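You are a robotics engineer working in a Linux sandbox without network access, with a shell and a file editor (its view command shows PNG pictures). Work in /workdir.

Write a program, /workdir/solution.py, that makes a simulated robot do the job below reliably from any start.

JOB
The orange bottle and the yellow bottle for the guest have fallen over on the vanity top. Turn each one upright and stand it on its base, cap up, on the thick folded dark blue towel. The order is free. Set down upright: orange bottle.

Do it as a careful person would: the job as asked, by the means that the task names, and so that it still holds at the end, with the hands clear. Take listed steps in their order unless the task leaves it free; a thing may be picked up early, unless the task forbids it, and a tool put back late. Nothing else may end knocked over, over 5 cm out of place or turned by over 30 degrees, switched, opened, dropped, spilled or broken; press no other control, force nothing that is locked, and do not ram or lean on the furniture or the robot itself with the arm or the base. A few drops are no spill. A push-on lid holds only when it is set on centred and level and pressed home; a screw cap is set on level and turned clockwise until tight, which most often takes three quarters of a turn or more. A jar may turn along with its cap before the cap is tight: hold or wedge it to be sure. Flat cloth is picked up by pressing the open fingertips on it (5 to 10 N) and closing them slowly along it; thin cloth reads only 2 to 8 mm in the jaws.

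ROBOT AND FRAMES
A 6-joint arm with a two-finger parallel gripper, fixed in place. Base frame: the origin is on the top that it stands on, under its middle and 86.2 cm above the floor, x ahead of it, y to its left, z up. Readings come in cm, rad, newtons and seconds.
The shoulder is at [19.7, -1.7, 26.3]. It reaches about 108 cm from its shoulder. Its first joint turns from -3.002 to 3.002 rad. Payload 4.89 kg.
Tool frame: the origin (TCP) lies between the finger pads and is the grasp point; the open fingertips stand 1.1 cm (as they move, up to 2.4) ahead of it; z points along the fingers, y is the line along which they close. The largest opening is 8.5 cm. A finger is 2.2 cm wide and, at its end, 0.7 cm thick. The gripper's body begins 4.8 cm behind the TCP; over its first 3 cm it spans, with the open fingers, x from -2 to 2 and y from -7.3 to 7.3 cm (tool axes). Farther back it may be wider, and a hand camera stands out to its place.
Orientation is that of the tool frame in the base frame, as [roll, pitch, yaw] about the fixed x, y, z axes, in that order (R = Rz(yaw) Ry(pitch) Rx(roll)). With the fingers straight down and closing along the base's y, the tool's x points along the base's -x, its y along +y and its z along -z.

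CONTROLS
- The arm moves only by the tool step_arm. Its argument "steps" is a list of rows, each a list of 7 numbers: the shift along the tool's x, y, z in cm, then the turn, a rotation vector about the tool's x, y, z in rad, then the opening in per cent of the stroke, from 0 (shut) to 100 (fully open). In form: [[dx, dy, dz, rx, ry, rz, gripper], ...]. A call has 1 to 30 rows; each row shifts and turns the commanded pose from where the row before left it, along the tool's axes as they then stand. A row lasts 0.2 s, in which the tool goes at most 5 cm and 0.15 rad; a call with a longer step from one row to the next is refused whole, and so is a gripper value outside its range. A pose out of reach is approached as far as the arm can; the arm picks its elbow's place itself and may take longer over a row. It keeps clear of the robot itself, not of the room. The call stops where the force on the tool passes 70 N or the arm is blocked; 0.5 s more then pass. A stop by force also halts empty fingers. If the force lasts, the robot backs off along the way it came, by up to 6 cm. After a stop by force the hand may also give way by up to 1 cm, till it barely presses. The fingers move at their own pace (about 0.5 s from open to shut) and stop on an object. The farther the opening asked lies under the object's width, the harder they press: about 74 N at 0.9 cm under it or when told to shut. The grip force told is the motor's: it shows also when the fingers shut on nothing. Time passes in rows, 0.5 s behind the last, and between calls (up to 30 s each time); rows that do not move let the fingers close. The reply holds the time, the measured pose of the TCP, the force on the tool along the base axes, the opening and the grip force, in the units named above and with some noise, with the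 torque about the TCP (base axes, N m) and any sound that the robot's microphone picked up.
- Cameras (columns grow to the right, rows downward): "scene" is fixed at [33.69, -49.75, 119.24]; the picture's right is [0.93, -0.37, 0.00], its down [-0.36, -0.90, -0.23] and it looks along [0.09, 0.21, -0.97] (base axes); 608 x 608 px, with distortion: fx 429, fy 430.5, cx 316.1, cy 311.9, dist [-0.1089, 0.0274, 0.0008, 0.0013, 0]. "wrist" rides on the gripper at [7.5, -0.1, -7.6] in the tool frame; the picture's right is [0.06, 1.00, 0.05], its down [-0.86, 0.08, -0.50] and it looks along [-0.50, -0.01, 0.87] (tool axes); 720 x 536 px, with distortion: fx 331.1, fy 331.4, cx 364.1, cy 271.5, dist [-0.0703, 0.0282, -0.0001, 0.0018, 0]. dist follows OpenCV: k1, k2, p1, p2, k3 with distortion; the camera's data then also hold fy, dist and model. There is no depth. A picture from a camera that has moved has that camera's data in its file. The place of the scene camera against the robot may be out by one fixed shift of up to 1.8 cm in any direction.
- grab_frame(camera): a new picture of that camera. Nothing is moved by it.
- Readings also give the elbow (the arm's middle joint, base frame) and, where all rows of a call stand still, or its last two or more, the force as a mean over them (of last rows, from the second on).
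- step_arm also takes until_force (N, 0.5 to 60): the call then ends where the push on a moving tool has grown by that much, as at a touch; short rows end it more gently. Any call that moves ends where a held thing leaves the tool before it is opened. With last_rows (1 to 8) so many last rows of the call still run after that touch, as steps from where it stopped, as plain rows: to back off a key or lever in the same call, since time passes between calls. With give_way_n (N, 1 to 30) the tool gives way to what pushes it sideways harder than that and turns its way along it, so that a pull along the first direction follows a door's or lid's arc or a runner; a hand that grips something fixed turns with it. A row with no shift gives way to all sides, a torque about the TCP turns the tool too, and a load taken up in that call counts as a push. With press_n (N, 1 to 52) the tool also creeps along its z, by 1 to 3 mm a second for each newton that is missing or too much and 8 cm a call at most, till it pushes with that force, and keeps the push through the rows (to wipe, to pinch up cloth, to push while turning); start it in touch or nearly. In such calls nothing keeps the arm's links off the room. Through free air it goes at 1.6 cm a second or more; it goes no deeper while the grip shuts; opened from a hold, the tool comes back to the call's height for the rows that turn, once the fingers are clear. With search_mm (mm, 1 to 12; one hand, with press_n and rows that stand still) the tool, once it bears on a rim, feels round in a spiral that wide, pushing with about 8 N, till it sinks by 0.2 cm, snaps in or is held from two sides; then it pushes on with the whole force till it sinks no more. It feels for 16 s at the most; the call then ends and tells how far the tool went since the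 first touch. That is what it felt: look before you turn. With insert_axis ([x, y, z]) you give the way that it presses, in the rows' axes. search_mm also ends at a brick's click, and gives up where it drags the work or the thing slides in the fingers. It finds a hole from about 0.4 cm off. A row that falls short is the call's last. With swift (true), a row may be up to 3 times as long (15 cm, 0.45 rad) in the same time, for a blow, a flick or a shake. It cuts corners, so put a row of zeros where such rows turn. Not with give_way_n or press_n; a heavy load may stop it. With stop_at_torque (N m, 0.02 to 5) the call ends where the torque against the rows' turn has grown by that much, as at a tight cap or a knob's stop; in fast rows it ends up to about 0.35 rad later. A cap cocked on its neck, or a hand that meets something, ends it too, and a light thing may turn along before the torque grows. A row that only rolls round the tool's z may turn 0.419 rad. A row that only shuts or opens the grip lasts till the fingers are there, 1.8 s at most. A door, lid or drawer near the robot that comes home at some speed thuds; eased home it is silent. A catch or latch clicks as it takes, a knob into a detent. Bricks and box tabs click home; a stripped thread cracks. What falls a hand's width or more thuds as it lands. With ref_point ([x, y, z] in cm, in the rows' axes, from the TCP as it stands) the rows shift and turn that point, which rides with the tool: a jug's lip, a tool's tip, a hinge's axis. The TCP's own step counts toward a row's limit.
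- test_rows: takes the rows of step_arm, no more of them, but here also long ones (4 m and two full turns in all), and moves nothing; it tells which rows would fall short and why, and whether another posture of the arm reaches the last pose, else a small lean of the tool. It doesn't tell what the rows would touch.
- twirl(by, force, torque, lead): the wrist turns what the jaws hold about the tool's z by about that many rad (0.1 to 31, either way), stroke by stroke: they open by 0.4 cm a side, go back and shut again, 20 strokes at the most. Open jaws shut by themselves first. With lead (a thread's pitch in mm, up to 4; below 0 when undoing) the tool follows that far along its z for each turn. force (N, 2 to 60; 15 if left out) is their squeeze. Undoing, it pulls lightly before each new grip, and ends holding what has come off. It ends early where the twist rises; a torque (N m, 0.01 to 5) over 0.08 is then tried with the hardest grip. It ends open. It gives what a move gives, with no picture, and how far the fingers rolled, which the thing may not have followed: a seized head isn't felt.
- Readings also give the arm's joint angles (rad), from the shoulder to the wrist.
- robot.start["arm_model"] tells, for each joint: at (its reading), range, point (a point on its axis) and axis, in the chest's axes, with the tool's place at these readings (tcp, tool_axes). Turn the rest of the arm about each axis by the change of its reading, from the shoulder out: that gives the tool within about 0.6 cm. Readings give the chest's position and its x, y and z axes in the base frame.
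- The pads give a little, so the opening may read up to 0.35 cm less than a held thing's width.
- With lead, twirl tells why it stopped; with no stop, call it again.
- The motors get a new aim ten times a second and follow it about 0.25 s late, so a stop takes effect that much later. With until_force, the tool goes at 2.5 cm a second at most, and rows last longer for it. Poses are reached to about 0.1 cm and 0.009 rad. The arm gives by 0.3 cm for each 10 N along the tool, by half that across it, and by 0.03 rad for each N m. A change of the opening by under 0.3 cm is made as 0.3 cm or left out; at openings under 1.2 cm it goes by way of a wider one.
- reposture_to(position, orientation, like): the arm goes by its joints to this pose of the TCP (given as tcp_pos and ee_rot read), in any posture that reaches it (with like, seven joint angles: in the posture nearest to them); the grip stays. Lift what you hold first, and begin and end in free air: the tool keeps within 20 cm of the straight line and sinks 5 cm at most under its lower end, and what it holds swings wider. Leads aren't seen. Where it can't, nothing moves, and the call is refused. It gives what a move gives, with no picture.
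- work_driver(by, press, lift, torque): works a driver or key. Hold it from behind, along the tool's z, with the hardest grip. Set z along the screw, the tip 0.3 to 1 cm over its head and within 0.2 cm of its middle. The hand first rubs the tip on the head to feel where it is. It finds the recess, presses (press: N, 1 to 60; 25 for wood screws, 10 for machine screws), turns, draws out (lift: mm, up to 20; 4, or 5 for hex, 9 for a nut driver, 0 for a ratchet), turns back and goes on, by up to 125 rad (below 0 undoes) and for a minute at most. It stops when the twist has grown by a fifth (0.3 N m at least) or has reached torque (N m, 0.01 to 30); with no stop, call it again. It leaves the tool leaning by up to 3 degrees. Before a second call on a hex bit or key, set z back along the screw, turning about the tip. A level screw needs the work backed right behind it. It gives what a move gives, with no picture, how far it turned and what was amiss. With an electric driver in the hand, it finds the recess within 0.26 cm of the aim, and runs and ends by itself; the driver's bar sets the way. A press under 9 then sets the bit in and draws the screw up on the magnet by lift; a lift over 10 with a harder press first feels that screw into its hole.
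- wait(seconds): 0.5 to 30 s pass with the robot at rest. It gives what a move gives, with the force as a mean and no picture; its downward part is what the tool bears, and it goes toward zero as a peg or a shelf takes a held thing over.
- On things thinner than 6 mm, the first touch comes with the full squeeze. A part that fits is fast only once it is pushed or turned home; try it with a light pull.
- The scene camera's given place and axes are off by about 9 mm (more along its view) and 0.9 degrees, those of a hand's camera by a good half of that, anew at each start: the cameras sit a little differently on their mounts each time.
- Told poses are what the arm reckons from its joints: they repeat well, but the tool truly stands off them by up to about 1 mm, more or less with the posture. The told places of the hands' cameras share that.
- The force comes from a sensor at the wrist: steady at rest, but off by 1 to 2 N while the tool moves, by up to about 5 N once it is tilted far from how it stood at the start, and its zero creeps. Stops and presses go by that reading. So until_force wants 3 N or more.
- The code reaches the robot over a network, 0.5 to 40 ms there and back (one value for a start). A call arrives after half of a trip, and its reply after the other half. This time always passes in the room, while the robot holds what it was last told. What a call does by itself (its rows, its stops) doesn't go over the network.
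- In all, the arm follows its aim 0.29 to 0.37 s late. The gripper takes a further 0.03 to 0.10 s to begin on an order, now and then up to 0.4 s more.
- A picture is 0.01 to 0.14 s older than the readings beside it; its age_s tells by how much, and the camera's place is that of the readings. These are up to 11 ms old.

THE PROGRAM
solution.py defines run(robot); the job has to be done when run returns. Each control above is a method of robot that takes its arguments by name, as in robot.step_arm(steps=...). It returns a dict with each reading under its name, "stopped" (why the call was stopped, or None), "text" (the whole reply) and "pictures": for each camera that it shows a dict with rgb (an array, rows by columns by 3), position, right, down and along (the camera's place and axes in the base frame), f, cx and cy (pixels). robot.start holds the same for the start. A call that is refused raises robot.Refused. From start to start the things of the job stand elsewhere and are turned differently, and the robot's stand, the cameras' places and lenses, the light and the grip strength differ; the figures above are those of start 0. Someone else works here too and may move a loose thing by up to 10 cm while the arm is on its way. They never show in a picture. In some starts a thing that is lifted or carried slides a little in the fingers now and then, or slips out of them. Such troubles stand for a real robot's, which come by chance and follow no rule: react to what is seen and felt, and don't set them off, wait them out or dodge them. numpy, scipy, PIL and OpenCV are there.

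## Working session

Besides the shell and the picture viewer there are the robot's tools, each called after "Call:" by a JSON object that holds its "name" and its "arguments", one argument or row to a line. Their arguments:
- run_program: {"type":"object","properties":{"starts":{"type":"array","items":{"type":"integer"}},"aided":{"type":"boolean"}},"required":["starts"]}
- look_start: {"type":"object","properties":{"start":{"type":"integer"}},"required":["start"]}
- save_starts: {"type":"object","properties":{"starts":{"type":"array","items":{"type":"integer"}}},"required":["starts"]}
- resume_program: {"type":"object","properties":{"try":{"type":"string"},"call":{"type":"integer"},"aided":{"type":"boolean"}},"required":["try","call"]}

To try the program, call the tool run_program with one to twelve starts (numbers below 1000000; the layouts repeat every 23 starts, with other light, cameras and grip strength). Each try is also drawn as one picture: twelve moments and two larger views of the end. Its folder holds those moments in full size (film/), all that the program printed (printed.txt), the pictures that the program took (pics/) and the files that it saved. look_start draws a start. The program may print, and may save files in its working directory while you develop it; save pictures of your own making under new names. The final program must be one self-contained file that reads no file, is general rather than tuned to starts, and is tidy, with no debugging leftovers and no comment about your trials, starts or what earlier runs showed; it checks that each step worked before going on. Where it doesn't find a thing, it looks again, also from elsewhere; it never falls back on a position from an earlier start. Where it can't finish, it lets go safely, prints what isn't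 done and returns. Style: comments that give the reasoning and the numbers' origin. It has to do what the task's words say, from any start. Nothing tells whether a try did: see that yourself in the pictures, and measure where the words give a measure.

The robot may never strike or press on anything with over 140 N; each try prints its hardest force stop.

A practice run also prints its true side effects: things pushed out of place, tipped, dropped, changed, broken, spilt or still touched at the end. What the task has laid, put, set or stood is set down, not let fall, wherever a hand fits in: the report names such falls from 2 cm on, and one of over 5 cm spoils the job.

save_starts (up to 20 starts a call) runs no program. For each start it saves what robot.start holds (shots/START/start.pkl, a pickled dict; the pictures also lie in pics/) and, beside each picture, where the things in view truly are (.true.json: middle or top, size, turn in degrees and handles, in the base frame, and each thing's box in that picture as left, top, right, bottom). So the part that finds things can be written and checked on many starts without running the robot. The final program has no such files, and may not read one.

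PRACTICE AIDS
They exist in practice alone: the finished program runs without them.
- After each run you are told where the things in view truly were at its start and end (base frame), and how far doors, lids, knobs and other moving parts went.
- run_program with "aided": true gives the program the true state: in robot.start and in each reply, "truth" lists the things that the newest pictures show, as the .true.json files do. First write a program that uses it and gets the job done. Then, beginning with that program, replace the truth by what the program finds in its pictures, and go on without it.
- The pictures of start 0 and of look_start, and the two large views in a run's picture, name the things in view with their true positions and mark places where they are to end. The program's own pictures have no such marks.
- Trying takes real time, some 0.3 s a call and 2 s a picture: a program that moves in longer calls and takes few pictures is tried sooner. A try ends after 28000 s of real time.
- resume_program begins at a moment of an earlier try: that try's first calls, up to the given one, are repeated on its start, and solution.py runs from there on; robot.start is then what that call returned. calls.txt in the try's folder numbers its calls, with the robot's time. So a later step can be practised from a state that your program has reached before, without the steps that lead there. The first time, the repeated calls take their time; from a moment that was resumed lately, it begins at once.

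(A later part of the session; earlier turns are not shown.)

```bash
cd /workdir && cat build.sh && wc -l src/*.py && cat src/a_geo.py src/b_view.py
```

```text
#!/bin/bash
cd /workdir; if [ "$1" = final ]; then cat src/*.py > solution.py; else cat src/*.py dev/hook.py $2 > solution.py; fi; python -m py_compile solution.py
   163 src/a_geo.py
   269 src/b_view.py
   337 src/c_bottle.py
   262 src/d_room.py
   337 src/e_plan.py
    96 src/f_arm.py
   600 src/g_job.py
  2064 total
"""Stand the orange and the yellow bottle upright on the folded dark blue towel.

The hand camera surveys the vanity top. The survey pictures calibrate that
camera, give a height map of whatever stands about, and show the towel and the
bottles, whose outlines are fitted with a shape model. Each bottle, lying or
standing, is then gripped, turned upright, pressed into the soft towel to make
itself a seat, and let go. Every step is checked by grip, force or picture, and
a bottle that has moved, slipped or leans is looked for and taken again.

Lengths are in cm, angles in rad, forces in N; places are in the base frame.
"""
import contextlib
import copy
import itertools
from dataclasses import dataclass

import cv2
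import numpy as np
from scipy import ndimage
from scipy.interpolate import PchipInterpolator
from scipy.optimize import least_squares
from scipy.spatial import cKDTree
from scipy.spatial.distance import cdist
from scipy.spatial.transform import Rotation

UP = np.array([0.0, 0.0, 1.0])
DEG = np.pi / 180
OPEN = 8.5  # the gripper's largest opening


# ---------------------------------------------------------------- geometry

def unit(v):
    v = np.asarray(v, float)
    return v / np.maximum(np.linalg.norm(v, axis=-1, keepdims=True), 1e-12)


def level(v):
    """The horizontal part of a vector."""
    return np.asarray(v, float) * [1, 1, 0]


def heading(angle):
    return np.stack([np.cos(angle), np.sin(angle), np.zeros_like(angle)], axis=-1)


def turn(rotvec):
    return Rotation.from_rotvec(np.array(rotvec, float)).as_matrix()


def turn_vector(matrix):
    return Rotation.from_matrix(np.array(matrix)).as_rotvec()


def turn_between(a, b):
    """The smallest rotation vector that takes direction a to direction b."""
    axis = np.cross(a, b)
    return unit(axis) * np.arctan2(np.linalg.norm(axis), a @ b)


def axes_from(z, x_hint):
    z = unit(z)
    x = unit(x_hint - z * (z @ x_hint))
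    return np.column_stack([x, np.cross(z, x), z])


def grid_of(*ranges):
    return np.stack(np.meshgrid(*ranges, indexing="ij"), axis=-1).astype(float)


class Pose:
    """A place p and axes R (as columns), or an array of such."""

    def __init__(self, p, R):
        shape = np.broadcast_shapes(np.shape(p)[:-1], np.shape(R)[:-2])
        self.p = np.broadcast_to(np.asarray(p, float), shape + (3,))
        self.R = np.broadcast_to(np.asarray(R, float), shape + (3, 3))

    @staticmethod
    def join(poses):
        return Pose(np.concatenate([pose.p.reshape(-1, 3) for pose in poses]),
                    np.concatenate([pose.R.reshape(-1, 3, 3) for pose in poses]))

    def __len__(self):
        return len(self.p)

    def __getitem__(self, k):
        return Pose(self.p[k], self.R[k])

    def __matmul__(self, other):
        return Pose(self.p + (self.R @ other.p[..., None])[..., 0], self.R @ other.R)

    def inverse(self):
        back = np.swapaxes(self.R, -1, -2)
        return Pose(-(back @ self.p[..., None])[..., 0], back)

    def apply(self, points):
        return points @ np.swapaxes(self.R, -1, -2) + (self.p if self.p.ndim == 1 else self.p[:, None])

    def shifted(self, by):
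        return Pose(self.p + by, self.R)

    def backed(self, by):
        return self.shifted(-by * self.R[..., 2])

    def off(self, other):
        """Distance and angle to another pose."""
        return np.linalg.norm(other.p - self.p), np.linalg.norm(turn_vector(self.R.T @ other.R))


# -------------------------------------------------------------- kinematics

# Link sizes as robot.start["arm_model"] gives them.
HUB = np.array([6.0, 0.0, 26.3])  # where the first two joint axes cross
UPPER_ARM, FOREARM, WRIST_SIDE, WRIST_LINK, TOOL_LENGTH = 42.5, 39.2, 13.4, 10.0, 24.2
# The six moving joints' ranges from the same model, less a margin. The fifth
# is kept positive, so that the wrist never passes through its singular pose.
JOINT_LOW = np.array([-2.94, -1.63, 0.12, -1.12, 0.15, -3.03])
JOINT_HIGH = np.array([2.94, 1.93, 2.83, 4.73, 2.94, 3.03])


def joints_for(poses, spare=0.0):
    """Joint angles (elbow up) for each tool pose; NaN where a joint has not that much of its range to spare."""
    p, R = poses.p.reshape(-1, 3), poses.R.reshape(-1, 3, 3)
    x, y, z = R[:, :, 0], R[:, :, 1], R[:, :, 2]
    wrist = p - TOOL_LENGTH * z - HUB
    with np.errstate(invalid="ignore"):
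        q1 = np.arctan2(wrist[:, 1], wrist[:, 0]) - np.arcsin(WRIST_SIDE / np.hypot(wrist[:, 0], wrist[:, 1]))
        out = np.column_stack([np.cos(q1), np.sin(q1), 0 * q1])
        side = np.cross(UP, out)
        link = unit(np.cross(z, side))
        reach = ((wrist - WRIST_LINK * link) * out).sum(1)
        rise = wrist[:, 2] - WRIST_LINK * link[:, 2]
        bend = (reach ** 2 + rise ** 2 - UPPER_ARM ** 2 - FOREARM ** 2) / (2 * UPPER_ARM * FOREARM)
        q3 = np.arccos(np.minimum(bend, 1))
        q2 = np.arctan2(reach, rise) - np.arctan2(FOREARM * np.sin(q3), UPPER_ARM + FOREARM * np.cos(q3))
        q4 = q2 + q3 + np.arctan2(link[:, 2], (link * out).sum(1))
        q4 = (q4 + 1.33) % (2 * np.pi) - 1.33  # wrapped in the gap of that joint's range
        q5 = np.arccos((z * side).sum(1))
        q6 = np.arctan2((link * y).sum(1), -(link * x).sum(1))
        q = np.column_stack([q1, q2, q3, q4, q5, q6])
        q[~((q > JOINT_LOW + spare) & (q < JOINT_HIGH - spare)).all(1)] = np.nan
    return q


def skeleton(q):
    """For rows of joint angles: the arm's side axis, elbow, forearm end, wrist and tool axes."""
    q1, q2, q3, q4, q5, q6 = (q[:, k, None] for k in range(6))
    out = np.cos(q1) * [1, 0, 0] + np.sin(q1) * [0, 1, 0]
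    side = np.cross(UP, out)
    elbow = HUB + UPPER_ARM * (np.sin(q2) * out + np.cos(q2) * UP)
    cuff = elbow + FOREARM * (np.sin(q2 + q3) * out + np.cos(q2 + q3) * UP)
    link = np.cos(q4 - q2 - q3) * out + np.sin(q4 - q2 - q3) * UP
    wrist = cuff + WRIST_SIDE * side + WRIST_LINK * link
    z = np.sin(q5) * np.cross(side, link) + np.cos(q5) * side
    x = -np.cos(q6) * link - np.sin(q6) * np.cross(z, link)
    return side, elbow, cuff, wrist, np.stack([x, np.cross(z, x), z], axis=2)


def poses_at(q):
    _, _, _, wrist, R = skeleton(q)
    return Pose(wrist + TOOL_LENGTH * R[:, :, 2], R)


# ---------------------------------------------------------------- pictures

NEAREST = 2.0  # the hand camera shows nothing that is nearer


def finger_tip(width):
    """How far the fingertips stand ahead of the TCP: they swing from 2.4 (shut) to 1.1 (open)."""
    return 2.4 - 1.3 * (width / OPEN) ** 2


def finger_boxes(width):
    """Corners (low, high) of boxes round the +y finger in the tool frame, at an opening."""
    inner, tip = width / 2, finger_tip(width)
    return [((-1.1, inner, tip - 3.8), (1.1, inner + 0.9, tip)),
            ((-1.4, inner, tip - 5.9), (1.4, inner + 2.6, tip - 3.6)),
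            ((-2.0, 0.0, -8.0), (2.0, 6.3 + width / 8.5, -4.8))]


class View:
    """A picture freed of lens distortion, with its camera's pose and colour maps."""

    def __init__(self, picture, tool=None, width=None):
        rgb = np.ascontiguousarray(picture["rgb"], np.uint8)
        lens = np.array([[picture["f"], 0, picture["cx"]],
                         [0, picture.get("fy", picture["f"]), picture["cy"]], [0, 0, 1]], float)
        border = 20  # straightening the barrel distortion pushes the rim outward
        self.K = lens + [[0, 0, border], [0, 0, border], [0, 0, 0]]
        self.size = (rgb.shape[1] + 2 * border, rgb.shape[0] + 2 * border)
        dist = np.asarray(picture.get("dist", np.zeros(5)), float)
        mx, my = cv2.initUndistortRectifyMap(lens, dist, None, self.K, self.size, cv2.CV_32FC1)
        self.rgb = cv2.remap(rgb, mx, my, cv2.INTER_CUBIC, borderMode=cv2.BORDER_REPLICATE)
        self.framed = ((mx > 2) & (my > 2) & (mx < rgb.shape[1] - 3) & (my < rgb.shape[0] - 3)).astype(np.uint8)
        clear = self.framed.copy()
        self.told = Pose(picture["position"], axes_from(picture["along"], np.asarray(picture["right"], float)))
        self.pose = self.told
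        self.tool, self.width = tool, width
        if tool is not None:
            self._blank_fingers(clear)
        self.clear = clear > 0  # pixels that show the room
        self._maps = {}

    def _blank_fingers(self, clear):
        """The fingers are the dark, grey pixels near where the fingers must be."""
        near = np.zeros_like(clear)
        for (low, high), sign in itertools.product(finger_boxes(self.width), (1, -1)):
            corners = np.array(list(itertools.product(*zip(np.subtract(low, 0.7), np.add(high, 0.7)))))
            uv, depth = self.project(self.tool.apply(corners * [1, sign, 1]))
            cv2.fillConvexPoly(near, cv2.convexHull(uv[depth > 0.3].astype(np.int32)), 1)
        smooth = cv2.blur(self.rgb, (3, 3)).astype(int)
        grey = (np.ptp(smooth, axis=2) < 0.3 * smooth.max(2) + 8) & (smooth.max(2) < 110)
        fingers = cv2.morphologyEx(near * grey, cv2.MORPH_OPEN, np.ones((7, 7), np.uint8))  # not cords or shadows
        fingers = cv2.morphologyEx(fingers, cv2.MORPH_CLOSE, np.ones((31, 31), np.uint8))  # with the pads' light edges
        clear[cv2.dilate(fingers, np.ones((7, 7), np.uint8)) > 0] = 0

    def without(self, bottles, colour=None):
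        """This view, less what these bottles hide; what has the given colour is in front of them."""
        view = copy.copy(self)
        in_front = self.colour(colour) > 0 if colour else False
        for bottle in bottles:
            view.clear = view.clear & ((bottle.silhouette(self, 0.4) == 0) | in_front)
        return view

    def without_balls(self, balls):
        """This view, less what these balls (x, y, z, radius) hide, with a margin for the camera's told place."""
        view, hidden = copy.copy(self), np.zeros_like(self.framed)
        for uv, depth, radius in zip(*self.project(balls[:, :3]), balls[:, 3]):
            cv2.circle(hidden, uv.round().astype(int), round((radius + 2) * self.K[0, 0] / max(depth, 5)), 1, -1)
        view.clear = self.clear & (hidden == 0)
        return view

    def project(self, points):
        local = (points - self.pose.p) @ self.pose.R
        depth = local[..., 2]
        return local[..., :2] / np.maximum(depth, 0.3)[..., None] * self.K[[0, 1], [0, 1]] + self.K[:2, 2], depth

    def local_rays(self, uv):
        flat = (np.asarray(uv, float) - self.K[:2, 2]) / self.K[[0, 1], [0, 1]]
        return np.concatenate([flat, np.ones_like(flat[..., :1])], axis=-1)

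    def rays_into_jaws(self):
        """Pixels strewn over the picture's middle, and points along their rays in the tool frame.

        Points behind a finger are put far away.
        """
        uv = grid_of(np.arange(-250, 250, 18) + self.K[0, 2], np.arange(0, self.size[1], 18)).reshape(-1, 2)
        uv += np.random.default_rng(0).uniform(0, 18, uv.shape)
        uv = uv[self.sample(self.framed, uv) > 0.99]
        depths = np.geomspace(NEAREST + 0.7, 19, 42)  # with a margin for the error of the bottle's place
        rays = (self.tool.inverse() @ self.pose).apply(self.local_rays(uv)[:, None] * depths[:, None])
        mirrored = np.where([False, True, False], np.abs(rays), rays)
        for low, high in finger_boxes(self.width):
            within = ((mirrored > np.subtract(low, [0.2, 0, 0.2])) & (mirrored < np.add(high, 0.2))).all(-1)
            rays[within.cumsum(1) > 0] = 99
        return uv, rays

    def at_height(self, uv, z):
        """Where the rays through these pixels meet the level z."""
        rays = self.local_rays(uv) @ self.pose.R.T
        return self.pose.p + rays * ((z - self.pose.p[2]) / np.minimum(rays[..., 2], -1e-3))[..., None]

    def sample(self, image, uv):
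        """The image at these pixels, interpolated; zero outside the picture."""
        return ndimage.map_coordinates(image, [uv[..., 1], uv[..., 0]], order=1, output=np.float32)

    def shows(self, uv, depth):
        shown = self.sample(self.clear.view(np.uint8), uv) > 0.99
        if self.tool is not None and depth.size and depth.min() < 10:
            # The fingers hide neither what is on the camera's side of them nor the middle of their gap.
            x, y, z = np.moveaxis((self.tool.inverse() @ self.pose).apply(self.local_rays(uv) * depth[..., None]), -1, 0)
            shown |= ((x > 2) | ((np.abs(y) < 1.2) & (z > -4))) & (depth < 10) & (self.sample(self.framed, uv) > 0.99)
        return shown & (depth > 1.5)

    def balanced(self):
        """The picture with the colour cast taken out; the white top comes to about 1."""
        if "balanced" not in self._maps:
            rgb = cv2.GaussianBlur(self.rgb.astype(np.float32), (0, 0), 0.8)
            some = rgb[::4, ::4][self.clear[::4, ::4]]
            some = some[(np.ptp(some, axis=1) < 0.3 * some.max(1)) & (some.max(1) < 250)]
            white = np.full(3, 160.0)
            if len(some) > 100:
                white = np.median(some[some.min(1) >= np.percentile(some.min(1), 75)], axis=0)
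            self._maps["balanced"] = (rgb / np.maximum(white, 20)).astype(np.float32)
        return self._maps["balanced"]

    def colour(self, name):
        """Mask of the pixels that are white, or have one of HUES."""
        if name == "white" and name not in self._maps:
            self._maps[name] = self.whiteness(0.25)  # a cap lies in the hand's deep shade
        if name not in self._maps:
            hue, saturation, value = cv2.split(cv2.cvtColor(self.balanced(), cv2.COLOR_RGB2HSV))
            low, high = HUES[name]
            chroma = saturation * value * ((hue > low) & (hue < high) & (saturation > PALE))
            # A blurred edge lies where the colour has fallen to half, whatever is behind it.
            mask = (chroma > 0.045) & (chroma > 0.5 * cv2.dilate(chroma, np.ones((5, 5), np.uint8)))
            mask = cv2.morphologyEx(mask.astype(np.uint8), cv2.MORPH_OPEN, np.ones((3, 3), np.uint8))
            count, patches = cv2.connectedComponents(mask)
            vivid = np.bincount(patches[(saturation > VIVID) & (chroma > 0.09) & (mask > 0)], minlength=count)
            self._maps[name] = (vivid > 0.1 * np.bincount(patches.ravel()))[patches].astype(np.uint8)
        return self._maps[name]

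    def blueness(self):
        """The saturation of blue pixels, zero for all others."""
        hue, saturation, value = cv2.split(cv2.cvtColor(self.balanced(), cv2.COLOR_RGB2HSV))
        return saturation * ((hue > 205) & (hue < 240) & (value > 0.1))

    def whiteness(self, darkest=0.4):
        """Mask of the pixels that may be something white, such as the bare top, lit or in shade."""
        _, saturation, value = cv2.split(cv2.cvtColor(self.balanced(), cv2.COLOR_RGB2HSV))
        return cv2.erode(((saturation < 0.2) & (value > darkest)).astype(np.uint8), np.ones((3, 3), np.uint8))


# As measured in balanced pictures: the bottles' hues (degrees) and their least
# saturation, face on and at their rims, which mirror the white top.
HUES = {"orange": (8, 37), "yellow": (40, 66)}
VIVID, PALE = 0.55, 0.25


def calibrate(views):
    """The small pose by which the hand camera sits off its told place.

    Rays to one feature from two survey poses meet only if the camera's seat is
    right, and the hand is turned differently for each picture.
    """
    sift, matcher = cv2.SIFT_create(1200, contrastThreshold=0.015), cv2.BFMatcher()
    found = []
    for view in views:
        inner = cv2.erode(view.clear.astype(np.uint8), np.ones((15, 15), np.uint8))
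        found.append(sift.detectAndCompute(cv2.cvtColor(view.rgb, cv2.COLOR_RGB2GRAY), inner))

    def miss(seat, a, b, rays_a, rays_b):
        pose_a, pose_b = a.told @ seat, b.told @ seat
        base = unit(pose_b.p - pose_a.p)
        ra, rb = rays_a @ pose_a.R.T, rays_b @ pose_b.R.T
        na, nb = np.cross(base, ra), np.cross(base, rb)
        return a.K[0, 0] * (na * rb).sum(1) / np.sqrt((na ** 2).sum(1) + (nb ** 2).sum(1) + 1e-9)  # pixels

    def seat_of(x):
        return Pose(x[:3], turn(x[3:]))

    pairs = []
    for i, j in itertools.combinations(range(len(views)), 2):
        (keys_a, marks_a), (keys_b, marks_b) = found[i], found[j]
        if len(keys_a) < 10 or len(keys_b) < 10:
            continue
        good = [m for m, n in matcher.knnMatch(marks_a, marks_b, k=2) if m.distance < 0.75 * n.distance]
        if len(good) >= 10:
            rays_a = unit(views[i].local_rays([keys_a[m.queryIdx].pt for m in good]))
            rays_b = unit(views[j].local_rays([keys_b[m.trainIdx].pt for m in good]))
            sane = np.abs(miss(seat_of(np.zeros(6)), views[i], views[j], rays_a, rays_b)) < 12
            pairs.append((views[i], views[j], rays_a[sane], rays_b[sane]))
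    spread = np.array([0.4] * 3 + [0.5 * DEG] * 3)  # the told error of the camera's place and axes
    x = np.zeros(6)
    for softness in (2.0, 0.4):
        x = least_squares(lambda y: np.concatenate([miss(seat_of(y), *pair) for pair in pairs] + [0.3 * y / spread]),
                          x, x_scale=spread, loss="cauchy", f_scale=softness).x
    return seat_of(x)


def height_image(view, others):
    """Height at every second pixel (NaN if unsure), by sweeping level planes through neighbouring views."""
    half = np.array([[0.5, 0, -0.25], [0, 0.5, -0.25], [0, 0, 1]])
    size = (view.size[0] // 2, view.size[1] // 2)

    def small(v):
        rgb = cv2.resize(v.rgb, size, interpolation=cv2.INTER_AREA).astype(np.float32)
        # Mostly the blue channel: it also parts yellow and orange from white.
        grey = rgb @ np.float32([0.2, 0.3, 0.5])
        return grey - grey.mean(), cv2.erode(cv2.resize(v.clear.astype(np.uint8), size), np.ones((9, 9), np.uint8))

    def mean(image):
        return cv2.blur(image, (7, 7))

    def plane_to_image(v, z):
        return half @ v.K @ v.pose.R.T @ np.column_stack([[1, 0, 0], [0, 1, 0], z * UP - v.pose.p])

    heights = np.arange(-4.0, 32.0, 0.75)
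    own, own_clear = small(view)
    own_mean = mean(own)
    own_var = mean(own * own) - own_mean ** 2
    smalls = [small(other) for other in others]
    score = np.zeros((len(heights),) + own.shape, np.float32)
    for k, z in enumerate(heights):
        back = np.linalg.inv(plane_to_image(view, z))
        total, count = np.zeros_like(own), np.zeros_like(own)
        for other, (image, clear) in zip(others, smalls):
            warp = plane_to_image(other, z) @ back
            moved = cv2.warpPerspective(image, warp, size, flags=cv2.INTER_LINEAR | cv2.WARP_INVERSE_MAP)
            seen = cv2.warpPerspective(clear, warp, size, flags=cv2.INTER_NEAREST | cv2.WARP_INVERSE_MAP)
            moved_mean = mean(moved)
            spread = np.sqrt((own_var + 1) * (np.maximum(mean(moved * moved) - moved_mean ** 2, 0) + 1))
            total += seen * np.maximum((mean(own * moved) - own_mean * moved_mean) / spread, 0)
            count += seen
        score[k] = total / np.maximum(count, 2)  # one neighbour alone is no proof
    best = score.argmax(0)
    peak = score.max(0)
    rival = np.where(np.abs(np.arange(len(heights))[:, None, None] - best) > 4, score, 0).max(0)
    sure = (own_clear > 0) & (peak > 0.7) & (peak - rival > 0.12) & (best > 0) & (best < len(heights) - 1)
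    # True surfaces give connected patches of like height; false matches give specks.
    patches = np.where(sure, best, -9).astype(np.int16)
    cv2.filterSpeckles(patches, -9, 25, 1)
    v, u = np.nonzero(patches >= 0)
    k = best[v, u]
    below, at, above = score[k - 1, v, u], score[k, v, u], score[k + 1, v, u]
    z = np.full(own.shape, np.nan)
    z[v, u] = heights[k] + 0.75 * (above - below) / (2 * (2 * at - above - below) + 1e-6)
    return z


def surface_points(views):
    """Points on the things in view, kept where other views agree rather than see through them."""
    images = []
    for view in views:
        others = sorted((v for v in views if v is not view), key=lambda v: np.linalg.norm(v.pose.p - view.pose.p))
        images.append(height_image(view, others[:4]))
    kept = []
    for view, image in zip(views, images):
        v, u = np.nonzero(np.isfinite(image))
        points = view.at_height(np.column_stack([u, v]) * 2 + 0.5, image[v, u])
        votes = np.zeros(len(points))
        for other, other_image in zip(views, images):
            if other is not view:
                uv = (other.project(points)[0] - 0.5) / 2
                z = ndimage.map_coordinates(other_image, [uv[:, 1], uv[:, 0]], order=0, cval=np.nan)
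                votes += np.abs(z - points[:, 2]) < 1.0
                votes -= 0.7 * (z < points[:, 2] - 4)
        kept.append(points[votes >= 1])
    return np.concatenate(kept)
```

```bash
cd /workdir && sed -n 1,330p src/g_job.py
```

```text
# --------------------------------------------------------------------- job

SHAPES = (YELLOW, ORANGE)  # the broader one first: its flat face finds the surer rest against the other
PRESS = 8.0  # this much more than a bottle's weight packs the soft towel into a seat
LID_PRESS = 45.0  # a flip lid snaps shut under about 35 on its middle
# The fingertips' way for a lid that is wide open, in bottle lengths out from and over the top of the shut lid:
# down beside it, up the arc of its rim till it stands upright, over the rim, and along that arc down again.
LID_STROKE = np.array([(0.45, 0.3), (0.45, -0.07), (0.4, -0.02), (0.36, 0.03), (0.28, 0.09), (0.19, 0.11),
                       (0.19, 0.22), (0.03, 0.14), (-0.07, 0.05), (-0.07, 0.2)])
UPRIGHT = 14 * DEG  # with more lean a bottle's weight is no longer over its foot: it has fallen
MOST_COST = 14.0  # a plan that costs more would take the arm over a centimetre into something
MOST_MOVES = 40  # the job takes three; the rest are for mishaps
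MOST_REGRIPS = 8  # after so many, a loose hold has to do


def other(shape):
    return YELLOW if shape is ORANGE else ORANGE


class Load:
    """The bottle in the jaws.

    slip tells how it sits there, against a square hold: slid along and across
    itself, turned between the pads, and askew to them.
    """

    def __init__(self, bottle, skew, view):
        self.bottle, self.width = bottle, view.width
        self.plumb = bottle.lean < UPRIGHT  # whether it has hung upright all the time, with nothing to turn it
        self.weight = 3.0  # a usual weight, until it has been lifted
        self.taken_at = None  # the tool's pose at which it can be put back on the top
        self.square = bottle.pose.inverse() @ view.tool
        self.hand = hand_balls(view.tool.inverse() @ view.pose, view.width)[FINGER_BALLS:]
        pixels, rays = view.rays_into_jaws()
        shown = bottle.shape.cells_at(self.square.apply(rays[:, 0]) / bottle.length) == Shape.AIR
        self.pixels, self.rays = pixels[shown], rays[shown]
        # On its flat faces the jaws turn it square; on its edges they may leave some of the skew with which they met it.
        self.flat = abs(self.square.R[1, 1]) > 0.5
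        slips = np.outer(np.linspace(0, 0 if self.flat else skew, 21), [0, 0, 0, 1])
        self.slip = slips[np.argmin(self.wrong(slips, view).sum(1) + 40 * np.abs(slips[:, 3]))]
        self.trust = np.where(self.wrong(self.slip[None], view)[0] > 0, 0.3, 1.0)  # less where the model errs
        self.give = self.widths(self.slip[None])[0] - view.width

    def holds(self, slips):
        along, across, turned, skew = slips.T[..., None]
        inward = unit(level(self.square.R[:, 2]))
        return Pose(self.square.p + along * UP + across * inward,
                    turn(skew * inward) @ self.square.R @ turn(turned * [0, 1, 0]))

    @property
    def hold(self):
        """The tool's pose in the bottle's frame."""
        return self.holds(self.slip)

    def loose(self, exact):
        """Whether it has slid out to the fingertips, or, for exact work, to its neck, where it may swivel."""
        along, across, turned, _ = self.slip
        return across < -1.2 or (exact and (along > 2.75 or abs(turned) > 6 * DEG))

    def held_by(self, tool):
        return self.bottle.at(tool @ self.hold.inverse())

    def widths(self, slips):
        """The jaws' opening for each slip; the pads are 2.2 wide."""
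        shape, length, skew = self.bottle.shape, self.bottle.length, slips[:, 3]
        pad = self.holds(slips).apply(grid_of([-1, 0, 1], [0], np.linspace(-1.6, 1.6, 5)).reshape(-1, 3))
        square = 2 * length * shape.depth(pad / length, int(self.flat)).max(1)
        return square / np.cos(skew) + 2.2 * np.abs(skew)

    def wrong(self, slips, view):
        """For each slip and pixel, how far the picture denies it. Dark pixels tell nothing of the colour."""
        shape, length = self.bottle.shape, self.bottle.length
        coloured = view.sample(view.colour(shape.colour), self.pixels) > 0.5
        lit = np.interp(view.sample(view.balanced().max(2), self.pixels), (0.08, 0.2), (0, 1))
        white = view.sample(view.colour("white"), self.pixels)
        met = np.array([shape.met_by(hold.apply(self.rays) / length) for hold in self.holds(slips)])
        return np.where(met == Shape.WHITE_CAP, 1 - white, ((met == Shape.COLOUR) != coloured) * np.maximum(coloured, lit))

    def costs(self, slips, view):
        """How badly each slip explains picture and opening; a change has to explain the more, the larger it is."""
        change, holds = slips - self.slip, self.holds(slips)
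        slack = np.where(holds.p[:, 2] > 0.95 * self.bottle.length, 0.45, 0.05)  # the lid's hinge and tab stand out
        costs = self.wrong(slips, view) @ self.trust
        costs += 25 * np.maximum(np.abs(self.widths(slips) - self.give - view.width) - slack, 0)
        costs += 20 * np.maximum(-ball_gaps(placed(holds, self.hand), self.bottle.balls()) - 0.3, 0)
        costs += 3 * change.any(1) + np.abs(change) @ [0.7, 2, 80 if self.plumb else 28, 300 if self.flat else 60]
        return costs + 4 * np.maximum(-change[:, 0], 0)  # it hardly ever slides up

    def track(self, view):
        """Find the slip that fits this view: many random ones, the best of which are varied ever less."""
        random = np.random.default_rng(0)
        slips = self.slip + random.normal(0, [0, 0.8, 0.06 if self.plumb else 0.25, 0.02], (500, 4))
        slips[:, 0] = random.random(500) ** 2 * (1.1 * self.bottle.length - self.square.p[2])
        for spread in (1, 0.8, 0.6, 0.4, 0.3, 0.2):
            slips[-1] = self.slip
            slips = np.repeat(slips[np.argsort(self.costs(slips, view))[:15]], 12, 0)
            noise = random.normal(0, spread, slips.shape) * [0.5, 0.5, 0.07, 0.04]
            noise[::12] = 0
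            slips += noise * (random.random(slips.shape) < 0.6)
        self.slip = slips[self.costs(slips, view).argmin()]


class Job:
    def __init__(self, robot):
        self.arm = Arm(robot)
        self.room = Room(self.arm.overview(), self.arm.told_camera)
        self.calibrated = False
        self.mapped = False  # whether the last survey still holds
        self.sights = {}  # for each shape, the views in which it was last found
        self.missed = {}  # for each shape that a look did not find, the bottle as it was expected
        self.checked = set()  # the shapes that have been looked for since the hand last went for a bottle
        self.blocked = []  # tool poses at which the hand met something
        self.load = None
        self.regrips = 0
        self.layings = 0  # how often in a row a bottle has been laid elsewhere instead of stood up
        self.doubtful_lids = set()  # the shapes whose flip lid has slid past a pad, which may have caught its thumb tab

    # Moving and looking

    def go(self, path, pace, **guard):
        """Follow a path, at whose end the hand has to arrive."""
        stopped = self.arm.follow(path, pace, **guard)
        distance, angle = self.arm.pose.off(path[-1])
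        if stopped or distance > 1.0 or angle > 4 * DEG:
            self.check_grip()
            if self.load and "left the tool" in str(stopped):
                raise Slid("the bottle slid in the fingers")
            self.blocked.append(self.arm.pose)
            raise Trouble(f"the hand ended {distance:.1f} cm short of its goal ({stopped or 'not stopped'})")

    def slide(self, goal, pace, **guard):
        self.go(line(self.arm.pose, goal), pace, **guard)

    def travel(self, goal):
        """Go round everything to a pose: briskly through free air, slowly and feeling where it gets tight."""
        load = (self.load.bottle, self.load.hold) if self.load else ()
        found = route(self.room, self.arm.pose, goal, self.arm.width, *load)
        if not found:
            raise Trouble("there is no clear way for the hand")
        _, path, crowding = found
        if load:
            self.load.plumb &= max(self.load.held_by(tool).lean for tool in path) < UPRIGHT
        tight = ndimage.maximum_filter1d(crowding, 5)[1:] > 0.3
        cuts = [0, *np.nonzero(np.diff(tight))[0] + 1, len(tight)]
        for begin, end in zip(cuts, cuts[1:]):
            if tight[begin]:
                self.go(path[begin:end + 1], 1.0, until_force=15)
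            else:
                self.go(path[begin:end + 1], 3.0 if load else 4.5)
        self.arm.rest()

    def watch(self, eye, target, twist=0.0):
        with contextlib.suppress(Trouble):  # a picture from as far as the hand got will do
            self.travel(watch_pose(self.room, eye, target, twist))
        return self.arm.look()

    def survey(self, offset):
        """Look over the whole top within reach, and map it."""
        room, arm = self.room, self.arm
        if self.calibrated and room.towel is None:  # the last survey may have gone the wrong way
            room.vanity, room.side = find_vanity(arm.overview())
            room.field = None
        # The camera zigzags, so that no straight edge runs along all of its steps, and the hand twists.
        zigzag = np.array([0, -7, 7, 0, -7, 7, 0, -7, 7, -1]) + offset
        twists = (0.8, 0.5, 0.1, -0.3, -0.6, -0.6, -0.3, 0.1, 0.3, 0.0)
        stops = [([26 + 58 * part, 12 + 12 * part + aside, 52], [14 + 84 * part, 24 + 8 * part, 10 * part], twist)
                 for part, aside, twist in zip(np.linspace(0, 1, len(zigzag)), zigzag, twists)]
        views = [self.watch(room.at(eye), room.at(target), twist) for eye, target, twist in reversed(stops)]
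        if not self.calibrated:
            arm.seat, self.calibrated = calibrate(views), True
            room.camera = arm.told_camera @ arm.seat
            for view in views:
                view.pose = view.told @ arm.seat
        room.take_in(surface_points(views))
        self.mapped = True
        self.study(views, (-8, 122), (-6, room.MIRROR))

    def look_round(self, place):
        """Look at what is near a place, from four sides."""
        target = level(place) + UP * np.clip(place[2], 8, 16)
        sides = np.arctan2(*(place - HUB)[1::-1]) + np.array([-125, -45, 45, 125]) * DEG
        eyes = target + 22 * heading(sides) + 30 * UP
        if np.linalg.norm(eyes[-1] - self.arm.pose.p) < np.linalg.norm(eyes[0] - self.arm.pose.p):
            eyes = eyes[::-1]
        views = [self.watch(eye, target) for eye in eyes]
        x, y, _ = self.room.local(place)
        self.study(views, (x - 26, x + 26), (max(y - 26, -6), min(y + 26, self.room.MIRROR)))

    def study(self, views, along, across):
        """Find bottles and towel in this part of the top; a bottle that was there and is not found counts as missing."""
        room = self.room

        def cells(step, heights):
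            return room.at(grid_of(np.arange(*along, step), np.arange(*across, step), room.table + np.array(heights)))

        def covered(place, margin):
            x, y, _ = room.local(place)
            return along[0] + margin < x < along[1] - margin and across[0] < y < across[1] - margin

        for shape in SHAPES:
            if shape not in room.bottles or covered(room.bottles[shape].middle, 8):
                self.checked.add(shape)
                known = self.missed[shape] = room.bottles.pop(shape, self.missed.get(shape))
                bottle = known and known.confirmed(room.sights_of(known, views))
                if not bottle:
                    unhidden = [view.without(room.bottles.values(), shape.colour) for view in views]
                    bottle = find_bottle(shape, unhidden, cells(1.5, np.arange(1, 32, 1.5)), known and known.length)
                if bottle:
                    room.bottles[shape], self.sights[shape] = bottle, room.sights_of(bottle, views)
        views = [view.without(room.bottles.values()) for view in views]
        if room.towel is None or covered(room.towel.pose.p, 16):
            towel = find_towel(views, cells(0.5, [Towel.THICKNESS / 2])[:, :, 0])
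            # Bottles and their shadows may hide much of it, so it has moved only if it shows outside its old place.
            if towel and not (room.towel and room.towel.covers(towel)):
                room.towel = towel
        room.map()
        room.map_bare(views, cells(0.5, [0.0])[:, :, 0])

    def stands(self, shape):
        """Whether this bottle was last seen upright on the towel."""
        bottle, towel = self.room.bottles.get(shape), self.room.towel
        return bool(bottle and towel and bottle.lean < UPRIGHT and towel.inside(bottle.pose.p) > 1.5
                    and bottle.pose.p[2] < towel.pose.p[2] + 1)

    # Taking a bottle

    def choose(self, bottle, plans):
        """The best of these grips and standing poses for which the robot confirms the whole way."""
        def cost(plan):
            offsets = [pose.off(met) for pose in (plan[1].take, plan[2] @ plan[1].hold) for met in self.blocked]
            return plan[0] + 0.7 * sum(distance < STAND_OFF and angle < 8 * DEG for distance, angle in offsets)

        least, best, ways_there = MOST_COST, None, {}
        for plan in sorted(plans, key=cost):
            if cost(plan) > least:
                break
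            _, grip, stand = plan
            if grip.take not in ways_there:
                ways_there[grip.take] = route(self.room, self.arm.pose, grip.take.backed(STAND_OFF), OPEN)
            there, down = ways_there[grip.take], stand @ grip.hold
            lifted = grip.take.shifted(grip.lift)
            carry = there and route(self.room, lifted, arrival(down), grip.width, bottle, grip.hold)
            if carry and cost(plan) + carry[0] < least and self.arm.can_follow(Pose.join(
                    [there[1][10::10], grip.take, carry[1][::5], down.shifted(-UP), down.backed(STAND_OFF)])):
                least, best = cost(plan) + carry[0], (grip, stand)
        if best is None:
            raise NoWay(f"no way was found to move the {bottle.shape.colour} bottle")
        return best

    def confirm(self, bottle):
        """The bottle as a new, close picture and the earlier ones show it; it has to be where it was."""
        view = self.arm.look()
        views = [view] + self.sights[bottle.shape]
        seen = bottle.fitted(views, NEAR)
        if seen.gap_to(bottle) > 2.0 or seen.match([view]) < FAIR_MATCH:
            raise Trouble(f"the {bottle.shape.colour} bottle is not where it was")
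        self.room.bottles[bottle.shape], self.sights[bottle.shape] = seen, views
        return seen

    def take(self, bottle, grip, exact=False):
        """Grip the bottle and lift it."""
        arm = self.arm
        self.checked.clear()
        self.travel(grip.take.backed(STAND_OFF))
        seen = self.confirm(bottle)
        change = seen.pose @ bottle.pose.inverse()
        place = change.apply(grip.take.p)
        place[2] = max(place[2], min(grip.take.p[2] - 0.2, self.room.table + 3))
        take = Pose(place, turn(UP * turn_vector(change.R)) @ grip.take.R)
        before = take.backed(STAND_OFF - 1)
        self.go(Pose.join([line(arm.pose, before), line(before, take)]), 0.5, until_force=7)
        empty = arm.rest()
        load = self.load = self.close_on(seen)
        load.taken_at = take if self.room.on_top(seen) else None
        with contextlib.suppress(Slid):
            if level(grip.lift).any():
                self.go(take.shifted([0 * UP, UP, UP + level(grip.lift)]), 0.4)
            self.slide(take.shifted(grip.lift), 1.2)
        load.weight = max(empty - arm.rest(), 1.5)  # the sensor is good to about 1 N
        self.check_hold()
        self.check_firm(exact)

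    def close_on(self, bottle):
        """Shut the jaws on a bottle, which they centre and turn square."""
        arm = self.arm
        arm.grip(0)
        tool, pose = arm.pose, bottle.pose
        if bottle.lean < 3 * DEG:  # it stands on a flat foot, straighter than pictures can tell
            pose = Pose(bottle.middle - 0.5 * bottle.length * UP, axes_from(UP, pose.R[:, 0]))
        height = pose.inverse().apply(tool.p)[2]
        across = pose.R.T @ tool.R[:, 1]
        k = np.abs(across[:2]).argmax()
        width = bottle.widths(height)[k]
        if not -0.8 < arm.width - width < 1.2:  # it reads wider while the bottle sits askew
            raise Trouble(f"the jaws shut to {arm.width:.1f} cm on a bottle of {width:.1f} cm")
        squaring = turn_between(np.sign(across[k]) * pose.R[:, k], tool.R[:, 1])
        R = turn(squaring) @ pose.R
        gripped = tool.apply(tool.inverse().apply(pose.apply(height * UP)) * [1, 0, 1])
        skew = squaring @ R @ unit(level(R.T @ tool.R[:, 2]))
        return Load(bottle.at(Pose(gripped - height * R[:, 2], R)), skew, arm.look())

    def check_grip(self):
        if self.load and self.arm.width < 0.8 * self.load.width:
            self.arm.rest()  # for the jaws to shut, if they are empty
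        if self.load and self.arm.width < 0.4:
            load, self.load = self.load, None
            self.mapped &= self.arm.pose.p[2] < 12  # falling from higher up, it may have moved other things
            self.room.bottles[load.bottle.shape] = load.held_by(self.arm.pose)
            if load.flat:
                self.doubtful_lids.add(load.bottle.shape)
            raise Trouble(f"the {load.bottle.shape.colour} bottle has slipped out of the fingers")

    def check_hold(self):
        """Make sure that the bottle is still held, and note how it sits in the fingers."""
        self.check_grip()
        self.load.track(self.arm.look())
        self.check_lid(self.load.hold.p[2])

    def check_lid(self, height):
        """Note whether the pads, at this height on the held bottle, have reached its lid."""
        if height > self.load.bottle.length - 1.0:
            self.doubtful_lids.add(self.load.bottle.shape)

    def check_firm(self, exact):
        """Give up a loose hold for a new one."""
        if self.load.loose(exact) and self.regrips < MOST_REGRIPS:
            self.regrips += 1
            raise Trouble("the bottle slid too far in the fingers")
```

```bash
cd /workdir && sed -n 331,800p src/g_job.py
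```

```text
    # Standing it up

    def carry(self, grip, stand, over):
        """Bring the held bottle to a pose over the one in which it is to stand, however it slides in the fingers."""
        load = self.load
        allowed = stand_costs(self.room, load.bottle, grip, stand)[0] + 1.2  # one more gap may shrink to a touch

        def check_room():
            if stand_costs(self.room, load.bottle, load, stand)[0] > allowed:
                raise Trouble("as the bottle now sits in the fingers, the arm has no room to set it down")

        for _ in range(3):
            check_room()
            with contextlib.suppress(Slid):
                self.travel(arrival(stand @ load.hold))
            self.check_hold()
            if self.arm.pose.off(arrival(stand @ load.hold))[0] < 4.5:
                break
        for _ in range(3):
            check_room()
            with contextlib.suppress(Slid):
                self.slide(over @ load.hold, 1.0, until_force=15)
            self.arm.rest()
            self.check_hold()
            if load.held_by(self.arm.pose).gap_to(load.bottle.at(over)) < 0.5:
                break

    def withdraw(self, bottle):
        """Draw the open hand away from a bottle."""
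        self.room.bottles[bottle.shape], self.sights[bottle.shape] = bottle, []
        self.go(reachable(line(self.arm.pose, self.arm.pose.backed(STAND_OFF))), 1.2)
        self.arm.grip(OPEN)

    def lower(self, goal, pace=0.12):
        """Go toward this pose until something bears the bottle, and tell whether it does."""
        for _ in range(4):  # a jolt can stop the hand too, so a stop counts only if it comes again at once
            before = self.arm.pose
            stopped = self.arm.follow(reachable(line(before, goal)), pace, until_force=self.load.weight + 3)
            self.check_grip()
            if not stopped or self.arm.pose.off(before)[0] < 0.4:
                break
        return bool(stopped)

    def open_up(self):
        """Let go of a bottle on something hard: a little at first, for it to settle between the fingers."""
        self.load = None
        for opening in (self.arm.width + 0.5, self.arm.width + 1.5, OPEN):
            self.arm.grip(opening)

    def set_on_top(self, grip, stand):
        """Set the held bottle down on the hard top."""
        arm, load = self.arm, self.load
        self.carry(grip, stand, stand.shifted(HOVER * UP))
        if not (self.lower(stand.shifted(1.5 * UP) @ load.hold, 0.5) or self.lower(stand.shifted(-5 * UP) @ load.hold)):
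            raise Trouble("the bottle did not come down on the top")
        foot = load.held_by(arm.pose).pose
        self.check_lid(arm.pose.p[2] - self.room.table)
        self.open_up()
        bottle = load.bottle.at(Pose([*foot.p[:2], stand.p[2]], axes_from(stand.R[:, 2], foot.R[:, 0])))
        self.withdraw(bottle)
        self.confirm(bottle)

    def seat(self, way_down):
        """Press the bottle into the towel along these poses, then ease off until the towel bears just its weight."""
        arm, load, room = self.arm, self.load, self.room
        free = arm.rest()
        way_down = Pose.join([way_down, way_down[-1].shifted(-5 * UP)])
        arm.follow(Pose.join([arm.pose, way_down @ load.hold]), 0.4, until_force=load.weight + PRESS)
        push = arm.rest() - free
        self.check_hold()
        if push < 1.5 or load.held_by(arm.pose).pose.p[2] > room.towel.pose.p[2] + 1:
            self.blocked.append(arm.pose)
            raise Trouble("the bottle did not come down on the towel")
        for _ in range(8):
            if abs(push - load.weight) < 0.4:
                break
            # The push doubles with each 0.35 cm or so.
            ease = np.clip(0.5 * np.log(max(push, 0.5) / load.weight), -0.3, 0.7)
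            self.slide(arm.pose.shifted(ease * UP), 0.2)
            push = arm.rest() - free

    def let_go(self, bottle, steadying, palm_step):
        """Ease fingers and palm off a seated bottle by small steps, from the pose in which they steady it.

        On the soft towel a bottle topples if it is let go at once, but it stays once it has come to rest.
        If it follows the hand instead, it is set right again.
        """
        arm, width = self.arm, max(self.arm.width, self.load.width)
        self.load = None
        away = -unit(level(steadying.R[:, 2]))
        for attempt in range(4):
            arm.grip(width + 0.4)
            arm.follow(line(arm.pose, steadying.shifted(-attempt * palm_step * away)), 0.2, until_force=6)
            for wider in (0.75, 1.1):
                arm.follow(line(arm.pose, arm.pose.shifted(palm_step * away)), 0.03)
                arm.rest(1.5)
                arm.grip(width + wider)
            arm.rest(1.5)
            view, before = arm.look(), arm.pose
            traces = [part.traced(view) for part in (bottle, bottle.white_cap())]
            arm.grip(width + 2.1)
            arm.follow(line(before, before.shifted(0.8 * away)), 0.05)
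            arm.rest(1.5)
            view = arm.look()
            # At the hand's height it has stayed, or has followed either finger, the palm, or both.
            moves = [back * away + aside * before.R[:, 1] for back in (0, 0.8) for aside in (0, 0.5, -0.5)]
            stayed, *followed = [sum(trace.at(trace.pose.shifted(move)).match([view], 0.15) for trace in traces)
                                 for move in moves]
            if stayed > max(followed) - 0.1:
                break
        arm.grip(roomy(width))
        self.withdraw(bottle)

    def shut_lid(self, shape):
        """Press the flip lid of a bottle that stands on the hard top home, with the shut fingertips."""
        arm, bottle = self.arm, self.room.bottles[shape]
        self.doubtful_lids.discard(shape)
        twists = np.arange(0, 360, 30) * DEG
        tools = Pose(level(bottle.middle) + (self.room.table + shape.top * bottle.length + finger_tip(0)) * UP,
                     turn(np.outer(twists, UP)) @ axes_from(-UP, bottle.pose.R[:, 1]))
        costs = pose_costs(self.room, [(tools, 0, None), (tools.backed(STAND_OFF), 0, None)], bottle)
        tool = tools[np.argmin(costs + np.sin(twists) ** 2)]  # with their width from hinge to tab
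        self.travel(tool.backed(STAND_OFF))
        if bottle.overlap([arm.look()]) <= 0:
            raise Trouble(f"the {shape.colour} bottle is not where it was")
        arm.grip(0)
        for side in np.outer((0, 1, -1), unit(level(bottle.pose.R[:, 1]))):  # the hinge is over one of the flat faces
            if side.any():
                stroke = tool.shifted(bottle.length * LID_STROKE @ [side, UP])
                self.go(Pose.join([arm.pose, tool.backed(STAND_OFF), stroke]), 0.35, until_force=15)
            self.slide(tool.backed(4), 0.5, until_force=15)  # an open lid stands up to 4 high
            arm.follow(line(arm.pose, tool.backed(-2)), 0.21, until_force=LID_PRESS)
            # Pressed with 10 N, the arm gives by 0.3; the spout under the lid is 0.9 lower than its top.
            shut = arm.pose.p[2] - tool.p[2] > -0.45
            arm.follow(line(arm.pose, arm.pose.backed(3)), 0.15)  # gently, as the bottle may have tipped a little
            if shut:
                break
        self.withdraw(bottle)
        self.look_round(bottle.middle)

    def stand_on_top(self, shape):
        room, bottle = self.room, self.room.bottles[shape]
        plans = plans_for_top(room, bottle, grips_for(room, bottle))
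        if bottle.lean > 45 * DEG:
            plans += plans_for_laying(room, bottle, DETOUR * (1 + self.layings))
        grip, stand = self.choose(bottle, plans)
        self.take(bottle, grip)
        self.set_on_top(grip, stand)
        self.layings = self.layings + 1 if bottle.at(stand).lean > 45 * DEG else 0

    def stand_first(self, shape):
        bottle = self.room.bottles[shape]
        second = self.room.bottles.get(other(shape), bottle)
        grip, stand = self.choose(bottle, plans_for_first(self.room, bottle, second))
        self.take(bottle, grip)
        over = stand.shifted((SINK + HOVER) * UP)
        self.carry(grip, stand, over)
        self.room.dents.append(stand.p)
        self.seat(line(over, stand))
        self.let_go(self.load.held_by(self.arm.pose), self.arm.pose, 0.0)
        self.look_round(self.room.bottles[shape].middle)

    def stand_second(self, shape):
        bottle, first = self.room.bottles[shape], self.room.bottles[other(shape)]
        grip, stand = self.choose(bottle, plans_for_second(self.room, bottle, first))
        self.take(bottle, grip, exact=True)
        bottle = self.load.bottle
        way_down = Pose.join([beside(first, bottle, stand.R, rise) for rise in np.linspace(SINK + HOVER, 0, 9)])
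        stand = way_down[-1]
        self.carry(grip, stand, way_down[0])
        self.check_firm(exact=True)
        self.seat(way_down)
        stand = stand.shifted(-0.3 * UP)  # under two bottles the towel gives a little more
        # The palm takes the first bottle's thrust, and rights it a little, till both have settled.
        hold = grip.hold.shifted(min(self.load.hold.p[2] - grip.hold.p[2], 1.5) * UP)
        nudge = (palm_gaps(bottle, hold) + NUDGE) * unit(level(hold.R[:, 2]))
        self.let_go(bottle.at(stand), stand @ hold.shifted(nudge), 0.15)
        self.look_round((first.middle + self.room.bottles[shape].middle) / 2)

    # Deciding what to do next

    def next_move(self):
        """The move that the bottles call for as they were last seen, and the bottle to be moved; None if there is none."""
        room = self.room
        done = [shape for shape in SHAPES if self.stands(shape)]
        left = [shape for shape in SHAPES if shape in room.bottles and shape not in done]
        if not left or room.towel is None:
            return None
        if done and room.towel.inside(room.bottles[left[0]].points()).max() > -1.0:
            return self.stand_on_top, done[0]  # alone, it would topple as the other is taken off the towel
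        for shape in left:
            if room.bottles[shape].lean > UPRIGHT:
                return self.stand_on_top, shape
        for shape in done + left:
            if shape in self.doubtful_lids:
                return self.shut_lid if room.on_top(room.bottles[shape]) else self.stand_on_top, shape
        if not done:
            return self.stand_first, left[0]
        first = room.bottles[done[0]]
        side = leaning_side(first)
        # With too little lean it may topple the other way; leaning sideways, it may slide off the second's edge.
        sound = side @ first.axis > 2 * DEG and abs(np.cross(UP, side) @ first.axis) < (2.4 + 0.6 * len(room.dents)) * DEG
        if not (sound and plans_for_second(room, room.bottles[left[0]], first)):
            return self.stand_first, done[0]
        return self.stand_second, left[0]

    def put_down(self):
        """Be rid of the held bottle: put it back, stand it on the bare top, or lower it till something bears it."""
        arm, load = self.arm, self.load
        if load.taken_at is None or arm.pose.off(load.taken_at.shifted(LIFT / 2 * UP))[0] > LIFT / 2 + 0.5:
            arm.follow(reachable(line(arm.pose, arm.pose.shifted(LIFT * UP))), 0.5, until_force=15)
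            grip = Grip(0.0, arm.pose, 0 * UP, load.hold, load.width)
            for _, _, stand in plans_for_top(self.room, load.held_by(arm.pose), [grip])[::4]:
                if self.load:
                    with contextlib.suppress(Trouble):
                        self.set_on_top(grip, stand)
            lowest = arm.pose.shifted((self.room.table - arm.pose.p[2]) * UP)
        else:
            lowest = load.taken_at.shifted(-UP)
        if self.load:
            self.lower(lowest, 0.2)
            self.room.bottles[load.bottle.shape] = load.held_by(arm.pose)
            self.open_up()

    def recover(self, shape):
        """Get the hand free, and look for the bottle that it was after."""
        arm, room = self.arm, self.room
        if self.load:
            with contextlib.suppress(Trouble):
                self.put_down()
        bottle = room.bottles[shape]
        arm.grip(OPEN)
        if np.linalg.norm(arm.pose.p - bottle.middle) < 0.6 * bottle.length:
            arm.follow(reachable(line(arm.pose, arm.pose.backed(STAND_OFF))), 1.0, until_force=15)
        self.look_round(bottle.middle)

    def do(self):
        """Work until both bottles are seen to stand on the towel; gives the last trouble met."""
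        room, trouble, stuck = self.room, None, 0
        for _ in range(MOST_MOVES):
            for shape in SHAPES:
                if self.stands(shape) and shape not in self.checked:  # it may have toppled meanwhile
                    self.look_round(room.bottles[shape].middle)
            for offset in (0.0, 6.0, -5.0):  # each further survey looks from other places
                if not self.mapped or room.towel is None or len(room.bottles) < len(SHAPES):
                    self.survey(offset)
            step = self.next_move()
            if step is None or stuck > 2:
                break
            move, shape = step
            if stuck:  # stood elsewhere and turned, the bottle may be easier to take
                move = self.stand_on_top
            try:
                move(shape)
                stuck = 0
            except Trouble as error:
                trouble, stuck = error, stuck + 1 if isinstance(error, NoWay) else 0
                self.mapped &= stuck != 1
                self.recover(shape)
        return trouble


def run(robot):
    job = Job(robot)
    trouble = job.do()
    for shape in SHAPES:
        if not job.stands(shape):
            why = trouble if shape in job.room.bottles and job.room.towel else "it or the towel was not found"
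            print(f"Not done: the {shape.colour} bottle was not seen to stand on the towel ({why}).")
```

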